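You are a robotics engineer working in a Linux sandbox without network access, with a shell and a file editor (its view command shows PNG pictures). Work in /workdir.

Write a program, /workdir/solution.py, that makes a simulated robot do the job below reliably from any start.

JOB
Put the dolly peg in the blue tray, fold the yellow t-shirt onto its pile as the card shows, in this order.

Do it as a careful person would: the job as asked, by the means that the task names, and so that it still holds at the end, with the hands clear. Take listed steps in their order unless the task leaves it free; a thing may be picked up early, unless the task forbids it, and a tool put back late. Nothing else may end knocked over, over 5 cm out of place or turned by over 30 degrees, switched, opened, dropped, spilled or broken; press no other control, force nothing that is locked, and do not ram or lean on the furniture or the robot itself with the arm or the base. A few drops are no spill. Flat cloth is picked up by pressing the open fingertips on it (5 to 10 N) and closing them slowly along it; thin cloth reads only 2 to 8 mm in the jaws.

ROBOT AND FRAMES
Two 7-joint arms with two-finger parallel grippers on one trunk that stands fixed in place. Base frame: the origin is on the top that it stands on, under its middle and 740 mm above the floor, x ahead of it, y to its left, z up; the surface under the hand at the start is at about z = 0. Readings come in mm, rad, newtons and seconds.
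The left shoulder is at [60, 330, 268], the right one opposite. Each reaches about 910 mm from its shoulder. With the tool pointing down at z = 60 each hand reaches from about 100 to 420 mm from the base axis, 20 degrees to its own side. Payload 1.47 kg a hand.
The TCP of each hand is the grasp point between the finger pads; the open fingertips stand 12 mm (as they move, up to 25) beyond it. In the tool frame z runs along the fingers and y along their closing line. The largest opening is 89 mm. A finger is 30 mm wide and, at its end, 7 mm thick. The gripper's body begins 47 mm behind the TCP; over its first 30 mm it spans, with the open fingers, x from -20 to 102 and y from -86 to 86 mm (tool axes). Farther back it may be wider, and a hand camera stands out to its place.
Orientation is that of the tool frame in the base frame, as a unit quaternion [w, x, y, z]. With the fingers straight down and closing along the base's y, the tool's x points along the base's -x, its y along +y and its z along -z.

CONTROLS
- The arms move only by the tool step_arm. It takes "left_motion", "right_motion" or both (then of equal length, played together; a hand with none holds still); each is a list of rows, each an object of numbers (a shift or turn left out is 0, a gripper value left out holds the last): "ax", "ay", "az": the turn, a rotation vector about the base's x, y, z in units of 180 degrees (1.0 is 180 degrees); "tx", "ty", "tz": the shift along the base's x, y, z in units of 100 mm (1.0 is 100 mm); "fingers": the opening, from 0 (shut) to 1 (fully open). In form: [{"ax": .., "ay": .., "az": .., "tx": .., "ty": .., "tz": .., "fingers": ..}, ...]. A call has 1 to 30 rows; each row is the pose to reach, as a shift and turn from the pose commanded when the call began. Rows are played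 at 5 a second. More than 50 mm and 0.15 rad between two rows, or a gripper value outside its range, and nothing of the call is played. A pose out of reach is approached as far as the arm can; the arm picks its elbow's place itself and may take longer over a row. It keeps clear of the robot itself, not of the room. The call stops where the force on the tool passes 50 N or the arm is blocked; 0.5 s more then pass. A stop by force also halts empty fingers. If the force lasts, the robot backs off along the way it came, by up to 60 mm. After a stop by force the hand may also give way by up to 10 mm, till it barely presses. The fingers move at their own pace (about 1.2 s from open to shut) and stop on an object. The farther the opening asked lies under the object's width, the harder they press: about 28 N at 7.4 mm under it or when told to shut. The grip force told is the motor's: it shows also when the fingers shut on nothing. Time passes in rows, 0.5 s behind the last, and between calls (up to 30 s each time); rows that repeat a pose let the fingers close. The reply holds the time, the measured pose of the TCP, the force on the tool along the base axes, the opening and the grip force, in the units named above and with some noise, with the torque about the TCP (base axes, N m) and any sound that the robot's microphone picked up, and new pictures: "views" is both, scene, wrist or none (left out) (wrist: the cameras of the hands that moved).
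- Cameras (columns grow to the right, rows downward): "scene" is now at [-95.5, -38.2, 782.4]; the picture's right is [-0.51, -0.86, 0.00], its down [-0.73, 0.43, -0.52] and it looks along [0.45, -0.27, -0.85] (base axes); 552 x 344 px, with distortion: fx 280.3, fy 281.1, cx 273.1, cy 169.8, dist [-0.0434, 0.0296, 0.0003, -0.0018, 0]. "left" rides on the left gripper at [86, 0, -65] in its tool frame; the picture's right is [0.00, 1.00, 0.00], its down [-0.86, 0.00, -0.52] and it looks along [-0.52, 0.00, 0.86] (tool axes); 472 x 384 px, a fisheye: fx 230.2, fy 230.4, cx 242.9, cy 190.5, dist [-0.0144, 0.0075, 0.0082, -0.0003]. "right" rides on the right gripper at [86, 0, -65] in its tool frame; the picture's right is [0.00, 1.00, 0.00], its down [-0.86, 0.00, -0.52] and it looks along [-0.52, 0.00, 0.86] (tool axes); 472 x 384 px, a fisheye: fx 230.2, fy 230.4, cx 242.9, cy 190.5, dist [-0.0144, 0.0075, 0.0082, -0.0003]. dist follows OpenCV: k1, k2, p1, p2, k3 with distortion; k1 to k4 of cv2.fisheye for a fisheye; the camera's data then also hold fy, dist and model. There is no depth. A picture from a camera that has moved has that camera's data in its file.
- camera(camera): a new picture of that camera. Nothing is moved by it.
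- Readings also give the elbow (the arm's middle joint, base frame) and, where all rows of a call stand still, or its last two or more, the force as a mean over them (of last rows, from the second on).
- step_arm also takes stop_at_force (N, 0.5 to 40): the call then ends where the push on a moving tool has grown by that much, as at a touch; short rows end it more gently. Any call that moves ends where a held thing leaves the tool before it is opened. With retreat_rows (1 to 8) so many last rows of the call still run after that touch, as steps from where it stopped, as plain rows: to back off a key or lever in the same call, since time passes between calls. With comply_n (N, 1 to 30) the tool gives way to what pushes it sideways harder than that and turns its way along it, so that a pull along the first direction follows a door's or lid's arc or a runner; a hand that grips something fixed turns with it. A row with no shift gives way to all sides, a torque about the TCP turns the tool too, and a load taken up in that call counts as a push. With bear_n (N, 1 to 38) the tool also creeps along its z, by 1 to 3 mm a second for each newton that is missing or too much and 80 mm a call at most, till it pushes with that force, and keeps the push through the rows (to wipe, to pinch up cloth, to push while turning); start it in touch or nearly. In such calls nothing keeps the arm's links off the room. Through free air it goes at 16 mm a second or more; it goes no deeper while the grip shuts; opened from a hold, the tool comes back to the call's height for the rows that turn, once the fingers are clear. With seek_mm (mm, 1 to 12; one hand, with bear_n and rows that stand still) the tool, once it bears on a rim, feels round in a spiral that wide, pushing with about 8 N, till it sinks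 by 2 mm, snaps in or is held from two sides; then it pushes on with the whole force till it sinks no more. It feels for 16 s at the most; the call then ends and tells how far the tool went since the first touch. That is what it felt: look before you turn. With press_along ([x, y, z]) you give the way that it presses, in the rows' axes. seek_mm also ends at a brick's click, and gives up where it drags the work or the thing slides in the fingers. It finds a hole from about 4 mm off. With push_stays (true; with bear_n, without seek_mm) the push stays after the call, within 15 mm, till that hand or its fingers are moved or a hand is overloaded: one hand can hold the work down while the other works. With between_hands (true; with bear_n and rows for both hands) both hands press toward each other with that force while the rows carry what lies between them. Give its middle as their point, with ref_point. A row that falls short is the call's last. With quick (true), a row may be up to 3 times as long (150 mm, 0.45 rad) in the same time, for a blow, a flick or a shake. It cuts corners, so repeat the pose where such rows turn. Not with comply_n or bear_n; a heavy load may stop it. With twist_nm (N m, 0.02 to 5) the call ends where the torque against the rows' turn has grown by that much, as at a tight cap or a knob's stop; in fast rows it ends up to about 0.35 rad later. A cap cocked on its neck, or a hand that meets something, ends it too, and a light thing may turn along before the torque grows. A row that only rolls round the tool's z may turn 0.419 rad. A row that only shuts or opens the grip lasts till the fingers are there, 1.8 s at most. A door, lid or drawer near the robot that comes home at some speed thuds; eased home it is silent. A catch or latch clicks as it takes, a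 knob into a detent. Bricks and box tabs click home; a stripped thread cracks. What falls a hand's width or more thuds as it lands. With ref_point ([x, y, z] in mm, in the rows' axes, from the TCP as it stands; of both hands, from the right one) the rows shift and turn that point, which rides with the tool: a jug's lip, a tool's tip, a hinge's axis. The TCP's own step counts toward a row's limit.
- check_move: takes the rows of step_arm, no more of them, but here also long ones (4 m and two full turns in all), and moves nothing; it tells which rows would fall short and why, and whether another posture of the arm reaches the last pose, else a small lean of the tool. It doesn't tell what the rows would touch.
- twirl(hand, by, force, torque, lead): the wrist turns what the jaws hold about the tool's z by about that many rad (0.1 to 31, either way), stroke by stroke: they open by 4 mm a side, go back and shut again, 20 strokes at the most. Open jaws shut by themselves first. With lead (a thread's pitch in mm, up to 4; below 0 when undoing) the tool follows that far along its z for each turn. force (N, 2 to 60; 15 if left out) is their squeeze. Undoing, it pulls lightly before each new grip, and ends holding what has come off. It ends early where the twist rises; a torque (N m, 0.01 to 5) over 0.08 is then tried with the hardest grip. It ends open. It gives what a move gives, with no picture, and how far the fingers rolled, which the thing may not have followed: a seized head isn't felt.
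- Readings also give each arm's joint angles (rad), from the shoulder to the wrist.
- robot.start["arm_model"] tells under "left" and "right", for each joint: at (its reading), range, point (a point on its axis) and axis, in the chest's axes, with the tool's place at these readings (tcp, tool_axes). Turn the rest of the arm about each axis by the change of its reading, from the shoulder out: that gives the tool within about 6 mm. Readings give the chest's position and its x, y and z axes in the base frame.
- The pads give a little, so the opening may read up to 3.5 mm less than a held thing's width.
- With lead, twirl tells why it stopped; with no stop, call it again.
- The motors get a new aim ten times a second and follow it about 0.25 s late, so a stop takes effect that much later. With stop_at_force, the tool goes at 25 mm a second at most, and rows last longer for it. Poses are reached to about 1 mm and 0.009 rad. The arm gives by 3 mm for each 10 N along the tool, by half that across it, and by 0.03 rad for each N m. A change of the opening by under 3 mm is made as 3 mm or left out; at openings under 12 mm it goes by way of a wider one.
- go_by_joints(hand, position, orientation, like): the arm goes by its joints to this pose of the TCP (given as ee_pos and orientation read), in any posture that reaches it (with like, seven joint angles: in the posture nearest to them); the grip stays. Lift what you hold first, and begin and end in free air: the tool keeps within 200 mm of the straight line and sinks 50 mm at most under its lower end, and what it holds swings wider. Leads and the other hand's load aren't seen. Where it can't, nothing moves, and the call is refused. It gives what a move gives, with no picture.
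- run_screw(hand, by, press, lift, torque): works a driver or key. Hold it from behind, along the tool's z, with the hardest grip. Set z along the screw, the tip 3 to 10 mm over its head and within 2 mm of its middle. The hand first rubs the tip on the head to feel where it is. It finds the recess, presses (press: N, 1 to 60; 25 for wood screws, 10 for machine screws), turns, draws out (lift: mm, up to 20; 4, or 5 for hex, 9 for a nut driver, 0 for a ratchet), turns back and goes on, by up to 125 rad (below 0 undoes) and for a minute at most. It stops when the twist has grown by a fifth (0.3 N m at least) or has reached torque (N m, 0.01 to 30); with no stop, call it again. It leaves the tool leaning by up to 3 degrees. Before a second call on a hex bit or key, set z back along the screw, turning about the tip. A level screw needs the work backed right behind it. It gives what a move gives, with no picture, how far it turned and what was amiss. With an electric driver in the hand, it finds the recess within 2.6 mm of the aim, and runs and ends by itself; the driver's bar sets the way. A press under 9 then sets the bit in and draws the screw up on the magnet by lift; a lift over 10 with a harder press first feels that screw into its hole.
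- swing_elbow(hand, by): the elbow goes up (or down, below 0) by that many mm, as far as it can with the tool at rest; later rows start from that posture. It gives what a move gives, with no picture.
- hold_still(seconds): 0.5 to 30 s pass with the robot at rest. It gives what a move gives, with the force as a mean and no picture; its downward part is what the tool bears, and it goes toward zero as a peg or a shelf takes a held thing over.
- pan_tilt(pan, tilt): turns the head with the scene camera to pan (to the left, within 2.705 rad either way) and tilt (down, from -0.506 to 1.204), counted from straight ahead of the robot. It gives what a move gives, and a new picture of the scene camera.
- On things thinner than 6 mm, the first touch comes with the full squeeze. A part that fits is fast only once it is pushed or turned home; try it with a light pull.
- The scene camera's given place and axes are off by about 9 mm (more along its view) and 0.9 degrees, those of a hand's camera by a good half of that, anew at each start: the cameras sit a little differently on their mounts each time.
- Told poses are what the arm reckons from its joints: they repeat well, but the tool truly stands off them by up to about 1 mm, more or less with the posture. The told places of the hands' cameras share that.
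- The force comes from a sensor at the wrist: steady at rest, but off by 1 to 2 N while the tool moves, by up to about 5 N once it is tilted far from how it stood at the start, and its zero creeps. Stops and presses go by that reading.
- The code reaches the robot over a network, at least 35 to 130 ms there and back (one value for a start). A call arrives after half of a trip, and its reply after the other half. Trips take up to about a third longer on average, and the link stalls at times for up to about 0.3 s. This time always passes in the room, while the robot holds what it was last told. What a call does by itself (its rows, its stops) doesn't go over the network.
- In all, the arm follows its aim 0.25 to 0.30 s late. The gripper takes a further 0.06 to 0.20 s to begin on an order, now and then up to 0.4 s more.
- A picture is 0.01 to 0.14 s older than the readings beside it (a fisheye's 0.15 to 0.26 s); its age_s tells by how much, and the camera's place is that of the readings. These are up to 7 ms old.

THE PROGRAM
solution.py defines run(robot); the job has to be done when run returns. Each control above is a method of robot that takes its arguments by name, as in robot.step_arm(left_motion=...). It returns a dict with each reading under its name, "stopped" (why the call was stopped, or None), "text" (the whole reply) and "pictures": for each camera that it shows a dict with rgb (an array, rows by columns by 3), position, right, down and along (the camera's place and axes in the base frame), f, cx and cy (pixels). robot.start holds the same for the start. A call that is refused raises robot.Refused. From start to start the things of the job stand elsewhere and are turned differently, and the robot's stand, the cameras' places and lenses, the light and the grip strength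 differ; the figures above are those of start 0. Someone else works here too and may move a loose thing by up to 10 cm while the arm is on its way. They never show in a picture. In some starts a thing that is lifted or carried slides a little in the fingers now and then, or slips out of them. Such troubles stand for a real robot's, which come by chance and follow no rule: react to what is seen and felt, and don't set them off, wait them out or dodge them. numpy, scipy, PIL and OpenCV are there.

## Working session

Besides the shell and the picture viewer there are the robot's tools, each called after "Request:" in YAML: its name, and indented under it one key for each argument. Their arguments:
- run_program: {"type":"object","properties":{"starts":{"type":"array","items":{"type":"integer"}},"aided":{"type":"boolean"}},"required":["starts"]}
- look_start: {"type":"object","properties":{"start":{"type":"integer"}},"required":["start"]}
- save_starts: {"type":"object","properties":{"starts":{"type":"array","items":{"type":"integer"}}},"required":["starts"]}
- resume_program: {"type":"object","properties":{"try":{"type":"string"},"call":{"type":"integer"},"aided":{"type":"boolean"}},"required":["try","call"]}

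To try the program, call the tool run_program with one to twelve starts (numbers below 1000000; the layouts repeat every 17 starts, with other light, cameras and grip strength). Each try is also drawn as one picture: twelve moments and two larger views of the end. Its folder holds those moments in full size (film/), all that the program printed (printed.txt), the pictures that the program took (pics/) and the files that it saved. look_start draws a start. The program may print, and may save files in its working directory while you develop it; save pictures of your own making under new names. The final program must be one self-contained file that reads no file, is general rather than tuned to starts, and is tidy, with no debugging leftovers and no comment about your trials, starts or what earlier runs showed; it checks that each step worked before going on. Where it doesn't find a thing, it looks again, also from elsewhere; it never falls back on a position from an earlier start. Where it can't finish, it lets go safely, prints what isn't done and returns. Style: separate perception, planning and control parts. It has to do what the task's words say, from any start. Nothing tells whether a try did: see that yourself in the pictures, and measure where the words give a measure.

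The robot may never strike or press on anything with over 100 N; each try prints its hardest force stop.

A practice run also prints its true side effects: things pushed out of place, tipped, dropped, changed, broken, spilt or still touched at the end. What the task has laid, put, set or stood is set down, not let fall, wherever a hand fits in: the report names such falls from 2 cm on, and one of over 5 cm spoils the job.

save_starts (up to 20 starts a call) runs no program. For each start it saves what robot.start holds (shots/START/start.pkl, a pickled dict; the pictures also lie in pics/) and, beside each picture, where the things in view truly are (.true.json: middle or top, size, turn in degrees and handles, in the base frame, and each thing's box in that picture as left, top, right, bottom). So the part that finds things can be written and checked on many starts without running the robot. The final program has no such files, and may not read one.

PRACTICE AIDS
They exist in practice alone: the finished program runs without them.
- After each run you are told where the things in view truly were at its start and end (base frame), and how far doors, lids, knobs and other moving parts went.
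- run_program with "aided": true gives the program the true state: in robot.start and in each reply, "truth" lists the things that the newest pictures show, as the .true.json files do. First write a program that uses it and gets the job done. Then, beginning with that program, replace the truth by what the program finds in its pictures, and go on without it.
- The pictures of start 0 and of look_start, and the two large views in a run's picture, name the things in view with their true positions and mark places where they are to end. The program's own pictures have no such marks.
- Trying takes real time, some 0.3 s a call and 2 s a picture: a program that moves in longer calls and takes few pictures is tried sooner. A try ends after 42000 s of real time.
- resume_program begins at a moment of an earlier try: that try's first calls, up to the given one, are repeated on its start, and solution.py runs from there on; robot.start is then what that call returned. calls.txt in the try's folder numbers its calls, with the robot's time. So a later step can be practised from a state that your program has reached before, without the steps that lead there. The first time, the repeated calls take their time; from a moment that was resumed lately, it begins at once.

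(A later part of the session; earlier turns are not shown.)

```bash
cd /workdir; cat src/d_control.py
```

```text
# ================================================================ control

FINGER_REACH = 24      # the nearly shut fingertips stand this far beyond the TCP
FULL_GAP = 89
CALL_ROWS = 9
WRIST_REACH = 633      # farthest that the wrist is sent from the shoulder
WRIST_ROOM = 350       # nearest that a raised wrist is sent to it


class Arm:
    """Kinematics of one arm, in the bench frame."""

    def __init__(self, start, hand):
        model, chest = start['arm_model'][hand], np.array(start['chest position'])
        self.rest = np.array(model['at'])
        self.limits = np.array(model['range'])
        self.points = to_bench(np.array(model['point']) + chest)
        self.axes = to_bench(model['axis'])
        self.tcp = to_bench(np.array(model['tcp']) + chest)
        self.tool = BENCH.inv() * Rotation.from_matrix(np.array(model['tool_axes']).T)
        self.shoulder = np.append(self.points[0, :2], chest[2])

    def forward(self, joints):
        """TCP, tool rotation and the joints' points and axes at these joint angles."""
        turns = Rotation.from_rotvec(self.axes * (joints - self.rest)[:, None]).as_matrix()
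        turn, shift, points, axes = np.eye(3), np.zeros(3), [], []
        for point, axis, own in zip(self.points, self.axes, turns):
            points.append(turn @ point + shift)
            axes.append(turn @ axis)
            shift = shift + turn @ (point - own @ point)
            turn = turn @ own
        return turn @ self.tcp + shift, Rotation.from_matrix(turn) * self.tool, np.array(points), np.array(axes)

    def posture(self, tcp, rotation):
        """Joint angles for a tool frame, with the elbow up."""
        joints = np.array([0.0, 0.2, 0.0, 2.0, 0.0, 0.9, 0.0])
        here = bearing(self.forward(joints)[0] - self.shoulder)
        joints[0] = math.radians(nearest_turn(bearing(tcp - self.shoulder) - here, 0))
        left_over = (self.forward(joints)[1].inv() * rotation).as_rotvec()[2]
        joints[6] = np.clip(left_over, *self.limits[6])
        free = np.arange(7) != 2
        for _ in range(25):
            place, turn, points, axes = self.forward(joints)
            error = np.r_[(tcp - place) / 300, (rotation * turn.inv()).as_rotvec()]
            jacobian = np.vstack([np.cross(axes, place - points).T / 300, axes.T])[:, free]
            change = np.linalg.solve(jacobian.T @ jacobian + 1e-3 * np.eye(6), jacobian.T @ error)
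            joints[free] += change / max(1.0, np.abs(change).max() / 0.4)
            if np.abs(change).max() < 1e-3:
                break
        joints[6] = nearest_turn(joints[6], 0, 2 * math.pi)
        return np.clip(joints, *self.limits.T)

    def frame(self, pose):
        """TCP and rotation for a pose, leaned outward as the reach demands, or inward to keep the elbow off the wall."""
        upright = Rotation.from_euler('yz', [180, pose.yaw], degrees=True)
        wanted = Rotation.from_rotvec(np.radians(np.cross(pose.lean, UP))) * upright
        outward = np.cross(heading(bearing(pose.tip - self.shoulder)), UP)
        extra = 0
        for _ in range(70):
            rotation = Rotation.from_rotvec(math.radians(extra) * outward) * wanted
            x, y, z = rotation.as_matrix().T
            tcp = pose.tip - FINGER_REACH * z + UP * (15 * abs(x[2]) + 7 * abs(y[2]))
            wrist = tcp - 247 * z - self.shoulder
            radial = wrist - z * (wrist @ z)
            if np.linalg.norm(wrist - 76 * radial / np.linalg.norm(radial)) > WRIST_REACH - 25 * (pose.brink is not None):
                extra += 1
            elif np.linalg.norm(wrist[:2]) < min(WRIST_ROOM, WRIST_ROOM - 60 + 0.6 * pose.tip[2]):
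                extra -= 1
            else:
                break
        return tcp, rotation


class Rig:
    """Moves the hands and takes pictures."""

    def __init__(self, robot):
        self.robot = robot
        self.reading = robot.start
        self.arms = {hand: Arm(robot.start, hand) for hand in HANDS}

    def width(self, hand):
        return self.reading[hand + '_width']

    def tip(self, hand):
        tcp, rotation = tool_frame(self.reading, hand)
        return tcp + rotation.apply([0, 0, FINGER_REACH])

    def _call(self, control, **arguments):
        try:
            self.reading = control(**arguments)
        except self.robot.Refused as refusal:
            raise Trouble(f'a move was refused ({refusal})')
        if self.reading['stopped'] and 'left the tool' not in self.reading['stopped']:    # the jaws' width tells of losses
            raise Stopped(f'a move was stopped ({self.reading["stopped"]})')

    def _rows(self, hand, track):
        here, turned = tool_frame(self.reading, hand)
        rows = []
        for tcp, rotation, gap in track:
            shift = BENCH.apply(tcp - here) / 100
            turn = BENCH.apply((rotation * turned.inv()).as_rotvec()) / math.pi
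            rows.append(dict(zip(('tx', 'ty', 'tz', 'ax', 'ay', 'az'), map(float, (*shift, *turn)))))
            if gap is not None:
                rows[-1]['fingers'] = float(gap) / FULL_GAP
        return rows

    def _play(self, tracks, **options):
        """Plays, for each hand, a list of (tcp, rotation, gap)."""
        motions = {hand + '_motion': self._rows(hand, track) for hand, track in tracks.items()}
        self._call(self.robot.step_arm, **motions, **options)

    def _spaced(self, ways, step):
        """Tracks from where the hands are through their lists of (tcp, rotation, gap), with rows close enough to be played."""
        frames = {hand: [tool_frame(self.reading, hand), *way] for hand, way in ways.items()}
        tracks = {hand: [] for hand in ways}
        for leg in range(len(next(iter(ways.values())))):
            changes = {hand: (frame[leg + 1][0] - frame[leg][0], (frame[leg + 1][1] * frame[leg][1].inv()).as_rotvec())
                       for hand, frame in frames.items()}
            rows = max(math.ceil(max(np.linalg.norm(shift) / step, np.linalg.norm(turn) / 0.13, 1) - 0.05)
                       for shift, turn in changes.values())
            for hand, (shift, turn) in changes.items():
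                tcp, rotation = frames[hand][leg][:2]
                tracks[hand] += [(tcp + shift * part, Rotation.from_rotvec(turn * part) * rotation, ways[hand][leg][2])
                                 for part in np.arange(1, rows + 1) / rows]
        return tracks

    def _follow(self, ways, step=40.0):
        """Plays long ways in several calls, and goes on from where a call ends early."""
        early = 0
        while all(ways.values()):
            tracks = self._spaced(ways, step)
            count = len(next(iter(tracks.values())))
            part = {hand: track[:math.ceil(count / math.ceil(count / CALL_ROWS))] for hand, track in tracks.items()}
            self._play(part)
            misses = np.max([[np.linalg.norm(row[0] - tool_frame(self.reading, hand)[0]) for row in track]
                             for hand, track in part.items()], axis=0)
            done = len(misses) if misses[-1] < 10 else int(np.argmin(misses)) + (misses.min() < 4)
            early += misses[-1] >= 10
            if early > 3:
                raise Trouble('a hand could not follow its way')
            ways = {hand: track[done:] for hand, track in tracks.items()}

    def move(self, paths, step=40.0):
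        """Takes the hands together through their lists of poses, `step` mm to a row at most."""
        self._follow({hand: [(*self.arms[hand].frame(pose), pose.gap) for pose in path] for hand, path in paths.items()}, step)

    def lower(self, hand, by):
        """Lets a hand down slowly, till it touches."""
        tcp, rotation = tool_frame(self.reading, hand)
        with suppress(Stopped):
            self._play({hand: [(tcp - depth * UP, rotation, None) for depth in np.linspace(0, by, 7)[1:]]}, stop_at_force=3)

    def travel(self, hand, pose):
        """Takes an empty hand through free air to a pose, in a posture with the elbow up."""
        tcp, rotation = self.arms[hand].frame(pose)
        x, y, z, w = (BENCH * rotation).as_quat().tolist()
        self._call(self.robot.go_by_joints, hand=hand, position=BENCH.apply(tcp).tolist(), orientation=[w, x, y, z],
                   like=self.arms[hand].posture(tcp, rotation).tolist())

    def withdraw(self, hand):
        """Raises a hand straight up, clear of all things on the bench."""
        tcp, rotation = tool_frame(self.reading, hand)
        if tcp[2] < 130:
            self._follow({hand: [(tcp + rise * UP, rotation, None) for rise in (20, 50, 90)]})

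    def photograph(self, hand='right'):
        self._call(self.robot.hold_still, seconds=0.5)
        return self.robot.camera(camera=hand)['pictures'][hand]

    def set_gaps(self, gaps):
        self._play({hand: [(*tool_frame(self.reading, hand), gap)] for hand, gap in gaps.items()})

    def _press(self, tracks):
        self._play(tracks, bear_n=P.force, press_along=[0, 0, -1])

    def _closing_line(self, hand, brink):
        line = tool_frame(self.reading, hand)[1].apply([0, 1, 0])
        return line * np.sign(line @ brink)

    def _thickness_under(self, hand, brink):
        """The height of the cloth that the inner fingertip presses on."""
        corner = 15 * abs(tool_frame(self.reading, hand)[1].apply([1, 0, 0])[2])
        return self.tip(hand)[2] - self._closing_line(hand, brink)[2] * self.width(hand) / 2 - corner - 1

    def _astride(self, hand, brink, step, gap):
        """TCP and rotation that keep, at this opening, one fingertip on the bench and the other `step` mm higher."""
        tcp, rotation = tool_frame(self.reading, hand)
        if brink is None:
            return tcp, rotation
        line = self._closing_line(hand, brink)
        tilt = min(math.atan2(step, max(gap, 13) + 7), math.radians(P.smax)) + math.asin(line[2])
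        turn = Rotation.from_rotvec(np.clip(tilt, -0.145, 0.145) * np.cross(UP, heading(bearing(line))))
        pivot = self.tip(hand) - line * gap / 2 * (self.width(hand) < gap + 3)
        return pivot + turn.apply(tcp - pivot), turn * rotation

    def pinch(self, poses):
        """Presses the open fingertips on the cloth and shuts them along it, step by step."""
        self.move({hand: [pose.moved(35 * UP), pose.moved(3 * UP)] for hand, pose in poses.items()}, step=45)
        self._press({hand: [(*tool_frame(self.reading, hand), pose.gap)] * 4 for hand, pose in poses.items()})
        steps = {hand: self._thickness_under(hand, pose.brink) + P.se for hand, pose in poses.items() if pose.brink is not None}
        for part in (1,) * (0 if not steps else 1 + (max(steps.values()) > 6.5)) + (P.parts if steps else (0.7, 0.4, 0)):
            gaps = {hand: max(13, part * pose.gap) if part else 0 for hand, pose in poses.items()}
            self._press({hand: [(*self._astride(hand, pose.brink, steps.get(hand), gaps[hand]), gaps[hand])]
                         for hand, pose in poses.items()})
        if max(map(self.width, poses)) > 12:
            self.set_gaps(dict.fromkeys(poses, 0))
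```

```bash
cd /workdir; cat src/e_job.py; cat dev/e12.py; cat dev/dbg.py; cat dev/ids.py; cat dev/mk.sh
```

```text
# ================================================================ the job

PARKED = Pose((200, 480, 250), 180)
BENCH_MIDDLE = np.array([475.0, 95.0, 0.0])
OVERVIEWS = [view_of(BENCH_MIDDLE + [aside, 12, 0], 270, height) for aside, height in ((0, 320), (200, 280), (-200, 280))]


class Job:
    def __init__(self, robot):
        self.rig = Rig(robot)
        self.shoulders = {hand: arm.shoulder for hand, arm in self.rig.arms.items()}
        self.mount = np.zeros(6)

    def picture(self):
        return Picture(self.rig.photograph(), self.mount)

    def look(self, pose):
        self.rig.travel('right', pose)
        if self.rig.width('right') < FULL_GAP - 5:
            self.rig.set_gaps({'right': FULL_GAP})
        return self.picture()

    def search(self, finder, poses):
        """Looks from one pose after another till the finder has what it wants."""
        for pose in poses:
            try:
                return finder(self.look(pose))
            except NotSeen as failure:
                last = failure
        raise last

    def search_around(self, finder, place, yaw, height):
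        return self.search(finder, [view_of(place, yaw, height), view_of(place, yaw - 20, height + 70),
                                    view_of(place, 180, height + 70)])

    def calibrate(self):
        self.rig.travel('left', PARKED)
        middle = self.search(lambda picture: centre_of(spread_outline(TopView(picture, CLOTH_TOP))), OVERVIEWS)
        pictures = [self.look(view_of(middle + [aside, out, 0], yaw, height))
                    for aside, out, yaw, height in ((0, 0, 270, 330), (0, 20, 190, 220), (0, 60, 110, 300), (200, 20, 270, 280))]
        self.mount = fit_mount(pictures)

    # ---------------------------------------------------------------- the peg

    def pick_peg(self, peg):
        rig = self.rig
        for _ in range(4):
            grip = Pose(peg.middle + UP * (peg.top - 13), nearest_turn(peg.frame.angle, 240, 180))
            before, peg = peg, find_peg(self.look(grip.moved(120 * UP)), peg.top - 8)
            if np.linalg.norm(peg.middle - before.middle) < 12:
                break
        grip = Pose(peg.middle + UP * (peg.top - 13), nearest_turn(peg.frame.angle, grip.yaw, 180), gap=49)
        rig.move({'right': [grip.moved(70 * UP), grip.moved(40 * UP), grip.moved(15 * UP), grip]}, step=20)
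        rig.set_gaps({'right': 0})
        rig.move({'right': [grip.moved(42 * UP, gap=None)]})
        return self.holds_peg()

    def holds_peg(self):
        return 9 < self.rig.width('right') < 22

    def place_peg(self, tray):
        rig = self.rig
        for _ in range(3):
            yaw = nearest_turn(tray.frame.angle, 265, 180)
            low = Pose(tray.middle + 50 * UP, yaw)
            rig.move({'right': [low, low.moved(20 * heading(yaw) + 60 * UP)]})
            if not self.holds_peg():
                return
            before, tray = tray, find_tray(self.picture())
            if np.linalg.norm(tray.middle - before.middle) < 15:
                break
        place = Pose(tray.middle + 9 * UP, nearest_turn(tray.frame.angle, yaw, 180))
        rig.move({'right': [place.moved(45 * UP), place.moved(26 * UP)]}, step=20)
        if not self.holds_peg():
            return
        rig.lower('right', 26)
        rig.set_gaps({'right': 40})
        rig.move({'right': [place.moved(80 * UP)]})

    def peg_is_stowed(self):
        picture = self.look(view_of(self.tray.middle, 270, 170))
        self.tray = find_tray(picture)
        return self.tray.distance(find_peg(picture, 12).corners).max() < 3

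    def stow_peg(self):
        for _ in range(5):
            self.tray = self.search(find_tray, OVERVIEWS)
            with suppress(NotSeen, Stopped):
                peg = self.search(find_peg, OVERVIEWS)
                if self.tray.distance(peg.middle) < 40 and self.peg_is_stowed():
                    return
                if self.pick_peg(peg):
                    self.place_peg(self.tray)
                    if self.peg_is_stowed():
                        return
            self.rig.withdraw('right')
        raise Trouble('the peg is not in the tray')

    # ---------------------------------------------------------------- the shirt

    def find_pile(self, near=None):
        rough = self.search(lambda picture: find_printed(picture, 35, near)[0], OVERVIEWS[1:] + OVERVIEWS[:1]).middle
        pictures = [self.look(far_view_of(rough, self.shoulders['right'], aside)) for aside in (130, 0)]
        top = height_of(pictures, [find_printed(picture, 35, rough)[1] for picture in pictures], 35)
        return replace(find_printed(pictures[-1], top - 3, rough)[0], top=top + 5)

    def take(self, stroke):
        rig = self.rig
        for hand in ('right', 'left'):
            if hand in stroke.grips:
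                rig.travel(hand, stroke.grips[hand].moved(110 * UP))
        grips, weak = dict(stroke.grips), list(stroke.grips)
        for attempt in range(3):
            if attempt:
                rig.move({hand: [grip.moved(4 * UP, gap=None)] for hand, grip in grips.items()})
                rig.set_gaps({hand: grips[hand].gap for hand in weak})
                grips.update({hand: grips[hand].moved(4 * stroke.inward, gap=grips[hand].gap + 10) for hand in weak})
            rig.pinch({hand: grips[hand] for hand in weak})
            rig.move({hand: [grip.moved(24 * UP, gap=None)] for hand, grip in grips.items()})
            weak = [hand for hand in grips if rig.width(hand) < stroke.thickness[hand]]
            if not weak:
                break

    def perform(self, stroke):
        rig = self.rig
        if stroke.grips:
            self.take(stroke)
        for leg in stroke.legs:
            rig.move(leg)
        if stroke.release:
            rig.move(stroke.release)
            if 'left' in stroke.release:
                rig.travel('left', PARKED)

    def turn_over(self):
        half = self.pile.width / 2 + 2
        shirt = self.search(lambda picture: find_shirt(picture, half), OVERVIEWS)
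        goal = plan_workspace(self.tray)
        self.perform(plan_turn_over(shirt, goal, half))
        return Box(goal, shirt.length, 2 * half, 6)

    def fold_side(self, strip):
        middle = strip.frame.point(strip.length / 2, 75)
        shirt = self.search_around(lambda picture: find_half_folded(picture, strip, self.pile), middle, strip.frame.angle + 270, 290)
        self.perform(plan_side(shirt, strip.width))
        return replace(strip, frame=Frame(shirt.frame.point(0, strip.width / 2 + 6), shirt.frame.angle))

    def fold_hem(self, expected):
        strip = self.search_around(lambda picture: find_folded(picture, expected, self.pile), expected.middle, expected.frame.angle + 270, 250)
        lift = plan_hem_lift(strip, self.shoulders)
        self.perform(lift)
        collar = min(strip.length, strip.frame.local(lift.legs[-1]['left'][-1].tip)[0] + strip.length - 52)
        length = self.pile.length + P.cl
        self.perform(plan_hem_lay(strip, self.shoulders, collar, length))
        return Box(Frame(strip.frame.point(collar - length), strip.frame.angle), length, strip.width + 12, 14)

    def flip(self, expected):
        packet = self.search_around(lambda picture: find_packet(picture, expected, self.pile), expected.middle, expected.frame.angle + 270, 170)
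        goal = plan_flip_goal(packet, self.pile)
        self.perform(plan_flip(packet, goal, self.shoulders))
        return goal

    def stack(self, expected):
        self.pile = self.find_pile(self.pile.middle)
        packet = self.search_around(lambda picture: find_packet(picture, expected, self.pile), expected.middle, expected.frame.angle, 170)
        self.perform(plan_stack(packet, self.pile))
        picture = self.look(far_view_of(self.pile.middle, self.shoulders['right']))
        return find_printed(picture, self.pile.top + 15, self.pile.middle)

    def run(self):
        self.calibrate()
        self.stow_peg()
        self.pile = self.find_pile()
        self.stack(self.flip(self.fold_hem(self.fold_side(self.turn_over()))))


def run(robot):
    try:
        Job(robot).run()
    except Trouble as trouble:
        print('Not done:', trouble)
WATCH.update(stack=['right', 'left'], flip=['right', 'left'])
VAR = {0: dict(), 1: dict(fg=46, sc=-25), 2: dict(fscoop=True, sc=-45), 3: dict(fi=32, fg=30, sc=-55), 4: dict(fz=30, fp=0, sg=36), 5: dict(fs=26, fp=28, sc=-45, sa=0.56), 6: dict(sc=-25, ch=38),
       7: dict(fd=-35, sl=0), 9: dict(fg=30, fi=18, sc=-45, sl=28), 10: dict(fscoop=True, fg=46, sa=0.44, ch=48), 12: dict(fz=16, fs=40, sc=-55, ss=28), 13: dict(sc=-45, sz=28, cf=0.5)}
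_run0 = run
_stack0 = Job.stack
def _stack1(self, *a):
    self.rig.travel('left', Pose((340, 420, 110), 325, 40 * heading(-35), FULL_GAP)); self.rig.set_gaps({'left': FULL_GAP})
    return _stack0(self, *a)
Job.stack = _stack1
def run(robot):
    v = VAR.get(start_id(robot), {}); log('variant', start_id(robot), v)
    for k, x in v.items(): setattr(P, k, x)
    try: _run0(robot)
    except Exception: log(traceback.format_exc()); raise


# ---------------------------------------------------------------- development aids
import builtins, pickle, time, functools, traceback
np.set_printoptions(precision=1, suppress=True, linewidth=200)
_LOG = open('log.txt', 'w'); _T0 = time.time(); _N = [0, 0]
def log(*a):
    builtins.print(*a, file=_LOG, flush=True)
_KNOWN = ('time', 'left_', 'right_', 'chest', 'head pan', 'left joints', 'right joints', 'truth')
def fmt(x):
    if isinstance(x, Frame): return 'F(%.0f,%.0f a%.1f)' % (*x.origin[:2], x.angle)
    if isinstance(x, Packet): return fmt(Box(x.frame, x.length, x.width, x.top)) + ' sides %s' % np.round(x.sides)
    if isinstance(x, Box): return 'Box(%s mid %s L%.0f W%.0f top%.0f)' % (fmt(x.frame), x.middle[:2].round(), x.length, x.width, x.top)
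    if isinstance(x, HalfFolded): return 'Half(%s corner %s tip %s)' % (fmt(x.frame), x.frame.local(x.hem_corner).round(), x.frame.local(x.sleeve_tip).round())
    if isinstance(x, tuple): return ' '.join(map(fmt, x))
    if hasattr(x, 'frame'): return '%s %s' % (fmt(x.frame), {k: round(float(v)) for k, v in vars(x).items() if np.isscalar(v)})
    return str(x)
def note(rig, tag):
    r = rig.reading; _N[1] += 1
    log(tag, '#%d t=%.1f real=%.0f' % (_N[1], r['time'], time.time() - _T0), ' | '.join('%s %s F%s w%.1f q7=%.2f eY%.0f' % (h[0], rig.tip(h).round().astype(int), np.round(r[h + '_force']).astype(int), r[h + '_width'], r[h + '_joint angles'][6], to_bench(r[h + '_elbow'])[1]) for h in HANDS))
    if 'bear' in tag: log('       torque', *['%s %s tilt %.1f z %.1f' % (h[0], (100 * tool_frame(r, h)[1].inv().apply(to_bench(r[h + '_wrist_torque']))).round(), math.degrees(math.asin(tool_frame(r, h)[1].apply([0, 1, 0])[2])), rig.tip(h)[2]) for h in HANDS])
    for line in r['text'].split('\n'):
        if line.strip() and not line.startswith(_KNOWN): log('     >', line[:300])
_call0 = Rig._call
def _call1(self, control, **a):
    try:
        _call0(self, control, **a)
    finally:
        if 'seconds' in a: _N[1] += 1
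        else: note(self, '  ' + ('bear' if 'bear_n' in a else 'jump' if 'like' in a else 'step'))
Rig._call = _call1
def save(rig, cam, name, mount=None):
    r = rig.robot.camera(camera=cam); _N[0] += 1; _N[1] += 1
    f = '%02d_%s' % (_N[0], name)
    pickle.dump(dict(r['pictures'][cam], mount=mount, truth=r.get('truth'), reading={k: v for k, v in r.items() if k not in ('pictures', 'truth')}), open(f + '.pkl', 'wb'))
    log('    pic', f, '#%d' % _N[1])
    for t in r.get('truth') or []:
        if t['name'] == 'yellow t-shirt' and _STAGE[0] not in ('calibrate', 'stow_peg'):
            log('      truth', to_bench(t['own_corners'] + [t['neck']]).round().astype(int).tolist(), 'top', t['top_z'])
    return r['pictures'][cam]
_STAGE = ['']; _JOB = []
def _photo(self, hand='right'):
    self._call(self.robot.hold_still, seconds=0.5)
    return save(self, hand, _STAGE[0], _JOB[0].mount)
Rig.photograph = _photo
def _traced(name):
    f = globals()[name]
    def g(*a, **k):
        try: out = f(*a, **k)
        except Exception as e:
            log('   ', name, 'FAILED', repr(e)); raise
        log('   ', name, '->', fmt(out * [1, 1, 1, 57, 57, 57] if name == 'fit_mount' else out)); return out
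    globals()[name] = g
for _n in [n for n in globals() if n.startswith('find_')] + ['fit_mount', 'height_of', 'plan_workspace']: _traced(_n)
def _staged(name):
    f = getattr(Job, name)
    def g(self, *a, **k):
        _JOB[:] = [self]; _STAGE[0] = name; log('==', name, *map(fmt, a)); return f(self, *a, **k)
    setattr(Job, name, g)
for _n in ('calibrate', 'stow_peg', 'turn_over', 'fold_side', 'fold_hem', 'flip', 'stack'): _staged(_n)
_take0 = Job.take
def _take1(self, stroke):
    _take0(self, stroke); log('    HELD', _STAGE[0], {h: self.rig.width(h) for h in stroke.grips})
Job.take = _take1
_move0 = Rig.move
WATCH = {}
def _move1(self, paths, *a, **k):
    _move0(self, paths, *a, **k)
    for cam in WATCH.get(_STAGE[0], ()): save(self, cam, _STAGE[0] + '_' + cam, _JOB[0].mount)
Rig.move = _move1
IDS = {(456.7, -74.5, 267.6): 0, (490.7, -24.7, 278.7): 1, (456.9, -73.1, 254.0): 2, (389.6, -38.6, 294.9): 3, (388.7, -41.6, 331.1): 4, (462.0, -29.0, 316.5): 5, (455.5, -81.4, 287.4): 6, (390.2, -32.0, 298.8): 7, (494.3, -31.6, 295.0): 8, (504.1, -10.9, 301.2): 9, (387.5, -57.3, 331.6): 10, (459.1, -63.3, 250.8): 11, (462.9, 4.7, 313.0): 12, (458.9, -58.1, 212.5): 13, (461.8, -26.6, 266.9): 14, (462.5, -8.5, 339.2): 15, (383.8, -76.9, 339.6): 16}
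def start_id(robot):
    p = np.array(robot.start["left_ee_pos"])
    return min(IDS.items(), key=lambda kv: np.linalg.norm(p - kv[0]))[1]
#!/bin/bash
cd /workdir/dev; cat ../src/a_head.py ../src/b_percept.py ../src/c_plan.py ../src/d_control.py ../src/e_job.py "$@" > ../solution.py
```

```bash
cd /workdir; cat src/b_percept.py
```

```text
# ================================================================ perception

MAP_ORIGIN = np.array([-50.0, -250.0])    # the top views cover the bench at 1 mm to a pixel
MAP_SIZE = (1250, 700)
MOUNT_ERROR = np.array([5, 5, 5, 0.01, 0.01, 0.01])    # how far a camera may sit off its told place (mm, rad)
CLOTH_TOP = 2.0


def disc(radius):
    return cv2.getStructuringElement(cv2.MORPH_ELLIPSE, (2 * radius + 1,) * 2)


def grown(mask, by):
    return cv2.dilate(mask.astype(np.uint8), disc(by)) > 0


def opened(mask, by):
    return cv2.morphologyEx(mask.astype(np.uint8), cv2.MORPH_OPEN, disc(by)) > 0


def closed(mask, by):
    return cv2.morphologyEx(mask.astype(np.uint8), cv2.MORPH_CLOSE, disc(by)) > 0


def area(outline):
    return cv2.contourArea(outline.astype(np.float32))


def centre_of(outline):
    moments = cv2.moments(outline.astype(np.float32))
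    return np.array([moments['m10'], moments['m01'], 0]) / moments['m00']


def normals_of(outline):
    tangents = np.roll(outline, -4, 0) - np.roll(outline, 4, 0)
    return tangents[:, ::-1] * [-1, 1] / (np.linalg.norm(tangents, axis=1, keepdims=True) + 1e-9)


class Picture:
    """A picture of a hand's fisheye camera; `mount` corrects the camera's told place and axes."""

    def __init__(self, shot, mount):
        self.shot = shot
        told = to_bench([shot['right'], shot['down'], shot['along']])
        self.position = to_bench(shot['position']) + mount[:3] @ told
        self.axes = Rotation.from_rotvec(mount[3:]).as_matrix() @ told

    def rays(self, points, z):
        """Directions, in the camera's axes, to these points at the height z."""
        return (np.insert(points[..., :2], 2, z, axis=-1) - self.position) @ self.axes.T

    def ground(self, rays, z):
        """Where rays meet the height z."""
        ways = rays @ self.axes
        return self.position[:2] + ways[..., :2] * (z - self.position[2]) / ways[..., 2:]

    def colours(self, points, z):
        """Colours of the points at the height z; black where they are out of view."""
        rays, shot = self.rays(points, z), self.shot
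        off_axis = np.hypot(rays[..., 0], rays[..., 1]) + 1e-9
        angle = np.arctan2(off_axis, rays[..., 2])
        scale = angle * np.polyval([*shot['dist'][::-1], 1], angle ** 2) / off_axis
        columns = np.where(angle < 1.02, shot['f'] * rays[..., 0] * scale + shot['cx'], -9)
        rows = shot['fy'] * rays[..., 1] * scale + shot['cy']
        smooth = cv2.GaussianBlur(shot['rgb'].astype(np.float32), (0, 0), 0.6)
        return cv2.remap(smooth, columns.astype(np.float32), rows.astype(np.float32), cv2.INTER_LINEAR)


class TopView:
    """A picture laid out on the plane at the height z, and sorted by colour."""

    def __init__(self, picture, z):
        self.picture, self.z = picture, z
        grid = np.stack(np.meshgrid(*map(np.arange, MAP_SIZE)), -1) + MAP_ORIGIN
        colours = picture.colours(grid, z) + 1
        red, green, blue = colours.transpose(2, 0, 1)
        teal = (green > 1.12 * red) & (blue > 0.85 * green) & (blue < 1.1 * green) & (green > 50)
        if teal.sum() < 3000:
            raise NotSeen('the bench is not in view')
        bench = np.median(colours[teal], axis=0)
        red, green, blue = (colours / bench).transpose(2, 0, 1)
        self.lit = colours.max(-1) > 0.42 * bench[1]
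        self.yellowness = (green - blue) / (green + blue) * self.lit
        self.warmth = (red - green) / (red + green) * self.lit
        self.bench = self.lit & (np.abs(self.yellowness) < 0.07) & (np.abs(self.warmth) < 0.06)
        self.cool = blue > 0.85 * red
        self.yellow = opened((self.yellowness > 0.3) & (self.warmth > 0.1), 3)
        self.cloth = grown(self.yellow, 5) & (self.yellowness > 0.16)

    @staticmethod
    def outlines(mask, least):
        """Outlines of the mask's patches with at least this area, the largest first."""
        contours = cv2.findContours(mask.astype(np.uint8), cv2.RETR_EXTERNAL, cv2.CHAIN_APPROX_NONE)[0]
        return [gaussian_filter1d(contour[:, 0] + MAP_ORIGIN, 1.5, axis=0, mode='wrap')
                for contour in sorted(contours, key=cv2.contourArea, reverse=True) if cv2.contourArea(contour) >= least]

    @staticmethod
    def region(outline):
        mask = np.zeros(MAP_SIZE[::-1], np.uint8)
        return cv2.fillPoly(mask, [np.rint(outline[:, :2] - MAP_ORIGIN).astype(np.int32)], 1) > 0

    @staticmethod
    def at(mask, points):
        cells = np.clip(np.rint(points[..., :2] - MAP_ORIGIN).astype(int), 0, np.array(MAP_SIZE) - 1)
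        return mask[cells[..., 1], cells[..., 0]]

    def hull(self, points):
        """The convex outline round these points."""
        return self.outlines(self.region(cv2.convexHull(points[:, :2].astype(np.float32))[:, 0]), 0)[0]

    def hidden_by(self, box):
        """The part of the view that a box covers."""
        lid = self.picture.ground(self.picture.rays(box.corners, box.top), self.z)
        return grown(self.region(self.hull(np.vstack([lid, box.corners[:, :2]]))), 8)

    def cloth_near(self, place, least, pile=None):
        """Outline of the piece of yellow cloth that is nearest to a place."""
        mask = self.cloth if pile is None else opened(self.cloth & ~self.hidden_by(pile), 3)
        pieces = self.outlines(mask, least)
        if not pieces:
            raise NotSeen('no yellow cloth is in view')
        return min(pieces, key=lambda piece: np.linalg.norm((centre_of(piece) - place)[:2]))

    def free_edges(self, outline):
        """Which of an outline's points border on something that is seen, so that they are true edges."""
        return self.at(self.lit, outline + 9 * normals_of(outline))

    def whole(self, outline, name):
        if self.free_edges(outline).mean() < 0.95:
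            raise NotSeen(f'the {name} is partly hidden')
        return outline

    def print_in(self, outline):
        """Middle of the print on a piece of cloth, or None if it shows none."""
        inside = ~grown(~self.region(outline), 6)
        rows, columns = np.nonzero(opened(inside & self.lit & ~self.bench & (self.yellowness < 0.12), 4))
        return np.array([*(MAP_ORIGIN + [columns.mean(), rows.mean()]), 0]) if len(rows) > 800 else None


def fit_mount(pictures):
    """The camera's mounting error that brings several pictures of the spread shirt into line."""
    rays = []
    for picture in pictures:
        view = TopView(picture, CLOTH_TOP)
        outline = spread_outline(view)
        rays.append(picture.rays(outline[view.at(view.bench, outline + 9 * normals_of(outline))], CLOTH_TOP))

    def misfit(scaled):
        first, *others = [Picture(picture.shot, scaled * MOUNT_ERROR).ground(seen, CLOTH_TOP)
                          for picture, seen in zip(pictures, rays)]
        points = np.vstack(others)[::3]
        nearest = cKDTree(first).query(points)[1]
        gaps = np.sum((points - first[nearest]) * normals_of(first)[nearest], axis=1)
        return np.r_[np.arcsinh(gaps) / 3, scaled]

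    return least_squares(misfit, np.zeros(6), max_nfev=40).x * MOUNT_ERROR


def height_of(pictures, points, z):
    """The true height of a spot that two pictures show at these points of the plane z."""
    gaps = [np.subtract(*[picture.ground(picture.rays(point, z), level) for picture, point in zip(pictures, points)])
            for level in (z, z + 1)]
    slope = gaps[1] - gaps[0]
    return z - gaps[0] @ slope / (slope @ slope)


def fit_edge(along, across):
    """Offset and slope of the straight line through most of these points."""
    if len(along) < 25:
        raise NotSeen('an edge of the cloth is missing')
    return least_squares(lambda line: line[0] + line[1] * along - across, [np.median(across), 0], loss='soft_l1').x


def side_line(frame, outline, side, start, end):
    """The outline's left (1) or right (-1) edge between two stations, as offset and slope in the frame."""
    along, across = frame.local(outline).T
    chosen = (along > start) & (along < end) & (side * normals_of(outline) @ frame.across[:2] > 0.7)
    return fit_edge(along[chosen], across[chosen])


def end_station(frame, outline, side, low, high):
    """Where the outline's front (1) or rear (-1) end lies, between two offsets across the frame."""
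    along, across = frame.local(outline).T
    chosen = (across > low) & (across < high) & (side * normals_of(outline) @ frame.along[:2] > 0.5)
    if chosen.sum() < 5:
        raise NotSeen('an end of the cloth is missing')
    return float(np.median(along[chosen]))


def fit_box(outline, angle, top=0.0, straight=(0.1, 0.85)):
    """The rectangle that fits an outline which points roughly at this angle; its sides are straight in the given part."""
    frame = Frame(centre_of(outline), angle)
    for _ in range(3):
        along = frame.local(outline)[:, 0]
        stations = along.min() + np.ptp(along) * np.array(straight)
        left, right = (side_line(frame, outline, side, *stations) for side in (1, -1))
        width = left[0] - right[0] + (left[1] - right[1]) * stations.mean()
        frame = Frame(frame.point(0, (left[0] + right[0]) / 2), frame.angle + math.degrees((left[1] + right[1]) / 2))
    rear = end_station(frame, outline, -1, -0.4 * width, 0.4 * width)
    return Box(Frame(frame.point(rear), frame.angle), frame.local(outline)[:, 0].max() - rear, width, top)


def enclosing_box(outline, top):
    (x, y), sides, angle = cv2.minAreaRect(outline.astype(np.float32))
    angle += 90 * (sides[1] > sides[0])
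    return Box(Frame(np.array([x, y, 0]) - max(sides) / 2 * heading(angle), angle), max(sides), min(sides), top)


def find_tray(picture):
    view = TopView(picture, 22)
    for outline in view.outlines(opened(closed((view.yellowness < -0.11) & (view.warmth < 0.03), 4), 5), 7000):
        tray = enclosing_box(outline, 30)
        if 120 < tray.length < 200 and 80 < tray.width < 140:
            return tray
    raise NotSeen('the blue tray is not in view')


def find_peg(picture, z=8.0):
    """The patch of bare wood that has the shape of a dolly peg and lies on the bench, in the tray or on cloth."""
    view = TopView(picture, z)
    dyed = view.yellowness > (0.82 * np.median(view.yellowness[view.yellow]) if view.yellow.sum() > 5000 else 0.36)
    pegs = []
    for outline in view.outlines(opened(closed((view.warmth > 0.12) & ~opened(dyed, 3), 2), 3), 700):
        around = outline + 10 * normals_of(outline)
        peg = enclosing_box(outline, z + 8 + 4 * (view.at(view.cloth, around).mean() > 0.3))
        if (85 < peg.length < 115 and 9 < peg.width < 34 and area(outline) > 0.6 * peg.length * peg.width
                and np.median(view.warmth[view.region(outline)]) > 0.19 and view.at(view.cool | view.cloth, around).mean() > 0.8):
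            pegs.append(peg)
    if not pegs:
        raise NotSeen('the dolly peg is not in view')
    return min(pegs, key=lambda peg: abs(peg.length - 100) + abs(peg.width - 16))


def spread_outline(view):
    pieces = view.outlines(view.cloth, 30000)
    if not pieces:
        raise NotSeen('the spread shirt is not in view')
    return pieces[0]


def find_shirt(picture, fold_line):
    """The spread shirt, face up."""
    view = TopView(picture, CLOTH_TOP)
    outline = view.whole(spread_outline(view), 'shirt')
    mark = view.print_in(outline)
    if mark is None:
        raise NotSeen('the shirt shows no print')
    body = fit_box(outline, bearing(mark - centre_of(outline)), straight=(0.05, 0.5))
    return Shirt(body.frame, body.length, body.width, end_station(body.frame, outline, 1, fold_line, fold_line + 24))


def find_printed(picture, z, near=None):
    """A folded shirt that lies collar side up at the height z, and the middle of its print."""
    view = TopView(picture, z)
    hulls = [hull for hull in map(view.hull, view.outlines(view.cloth, 15000)) if area(hull) < 70000]
    pieces = [(piece, mark) for piece, mark in zip(hulls, map(view.print_in, hulls)) if mark is not None]
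    if not pieces:
        raise NotSeen('the pile is not in view')
    piece, mark = pieces[0] if near is None else min(pieces, key=lambda found: np.linalg.norm(found[1] - near))
    return fit_box(piece, bearing(centre_of(piece) - mark), z), mark


def find_half_folded(picture, expected, pile):
    """The shirt, face down with one side folded in, where it lies about as the box `expected`."""
    view = TopView(picture, CLOTH_TOP + 2)
    outline = view.whole(view.cloth_near(expected.middle, 50000, pile), 'shirt')
    offset, slope = side_line(expected.frame, outline, -1, 40, expected.length - 70)
    frame = Frame(expected.frame.point(0, offset), expected.frame.angle + math.degrees(slope))
    along, across = frame.local(outline).T
    hem = end_station(frame, outline, -1, 20, expected.width)
    offset, slope = side_line(frame, outline, 1, hem + 15, hem + 120)
    far = offset + slope * hem
    corner = frame.point(end_station(frame, outline, -1, far - 50, far - 10), far)
    tip = np.argmax(across)
    return HalfFolded(Frame(frame.point(hem), frame.angle), corner, frame.point(along[tip], across[tip]))


def find_folded(picture, expected, pile):
    """The shirt, folded to a rectangle that lies about as the box `expected`."""
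    view = TopView(picture, expected.top)
    outline = view.whole(view.cloth_near(expected.middle, 20000, pile), 'shirt')
    return fit_box(view.hull(outline) if expected.length < 300 else outline, expected.frame.angle, expected.top)


def find_packet(picture, expected, pile):
    """The folded shirt, with the outer bounds of its layers halfway along."""
    view = TopView(picture, expected.top)
    outline = view.whole(view.cloth_near(expected.middle, 20000, pile), 'shirt')
    box = fit_box(view.hull(outline), expected.frame.angle, expected.top)
    along, across = box.frame.local(outline).T
    midway = across[np.abs(along - 0.55 * box.length) < 20]
    return Packet(box.frame, box.length, box.width, box.top, (midway.min(), midway.max()))
```

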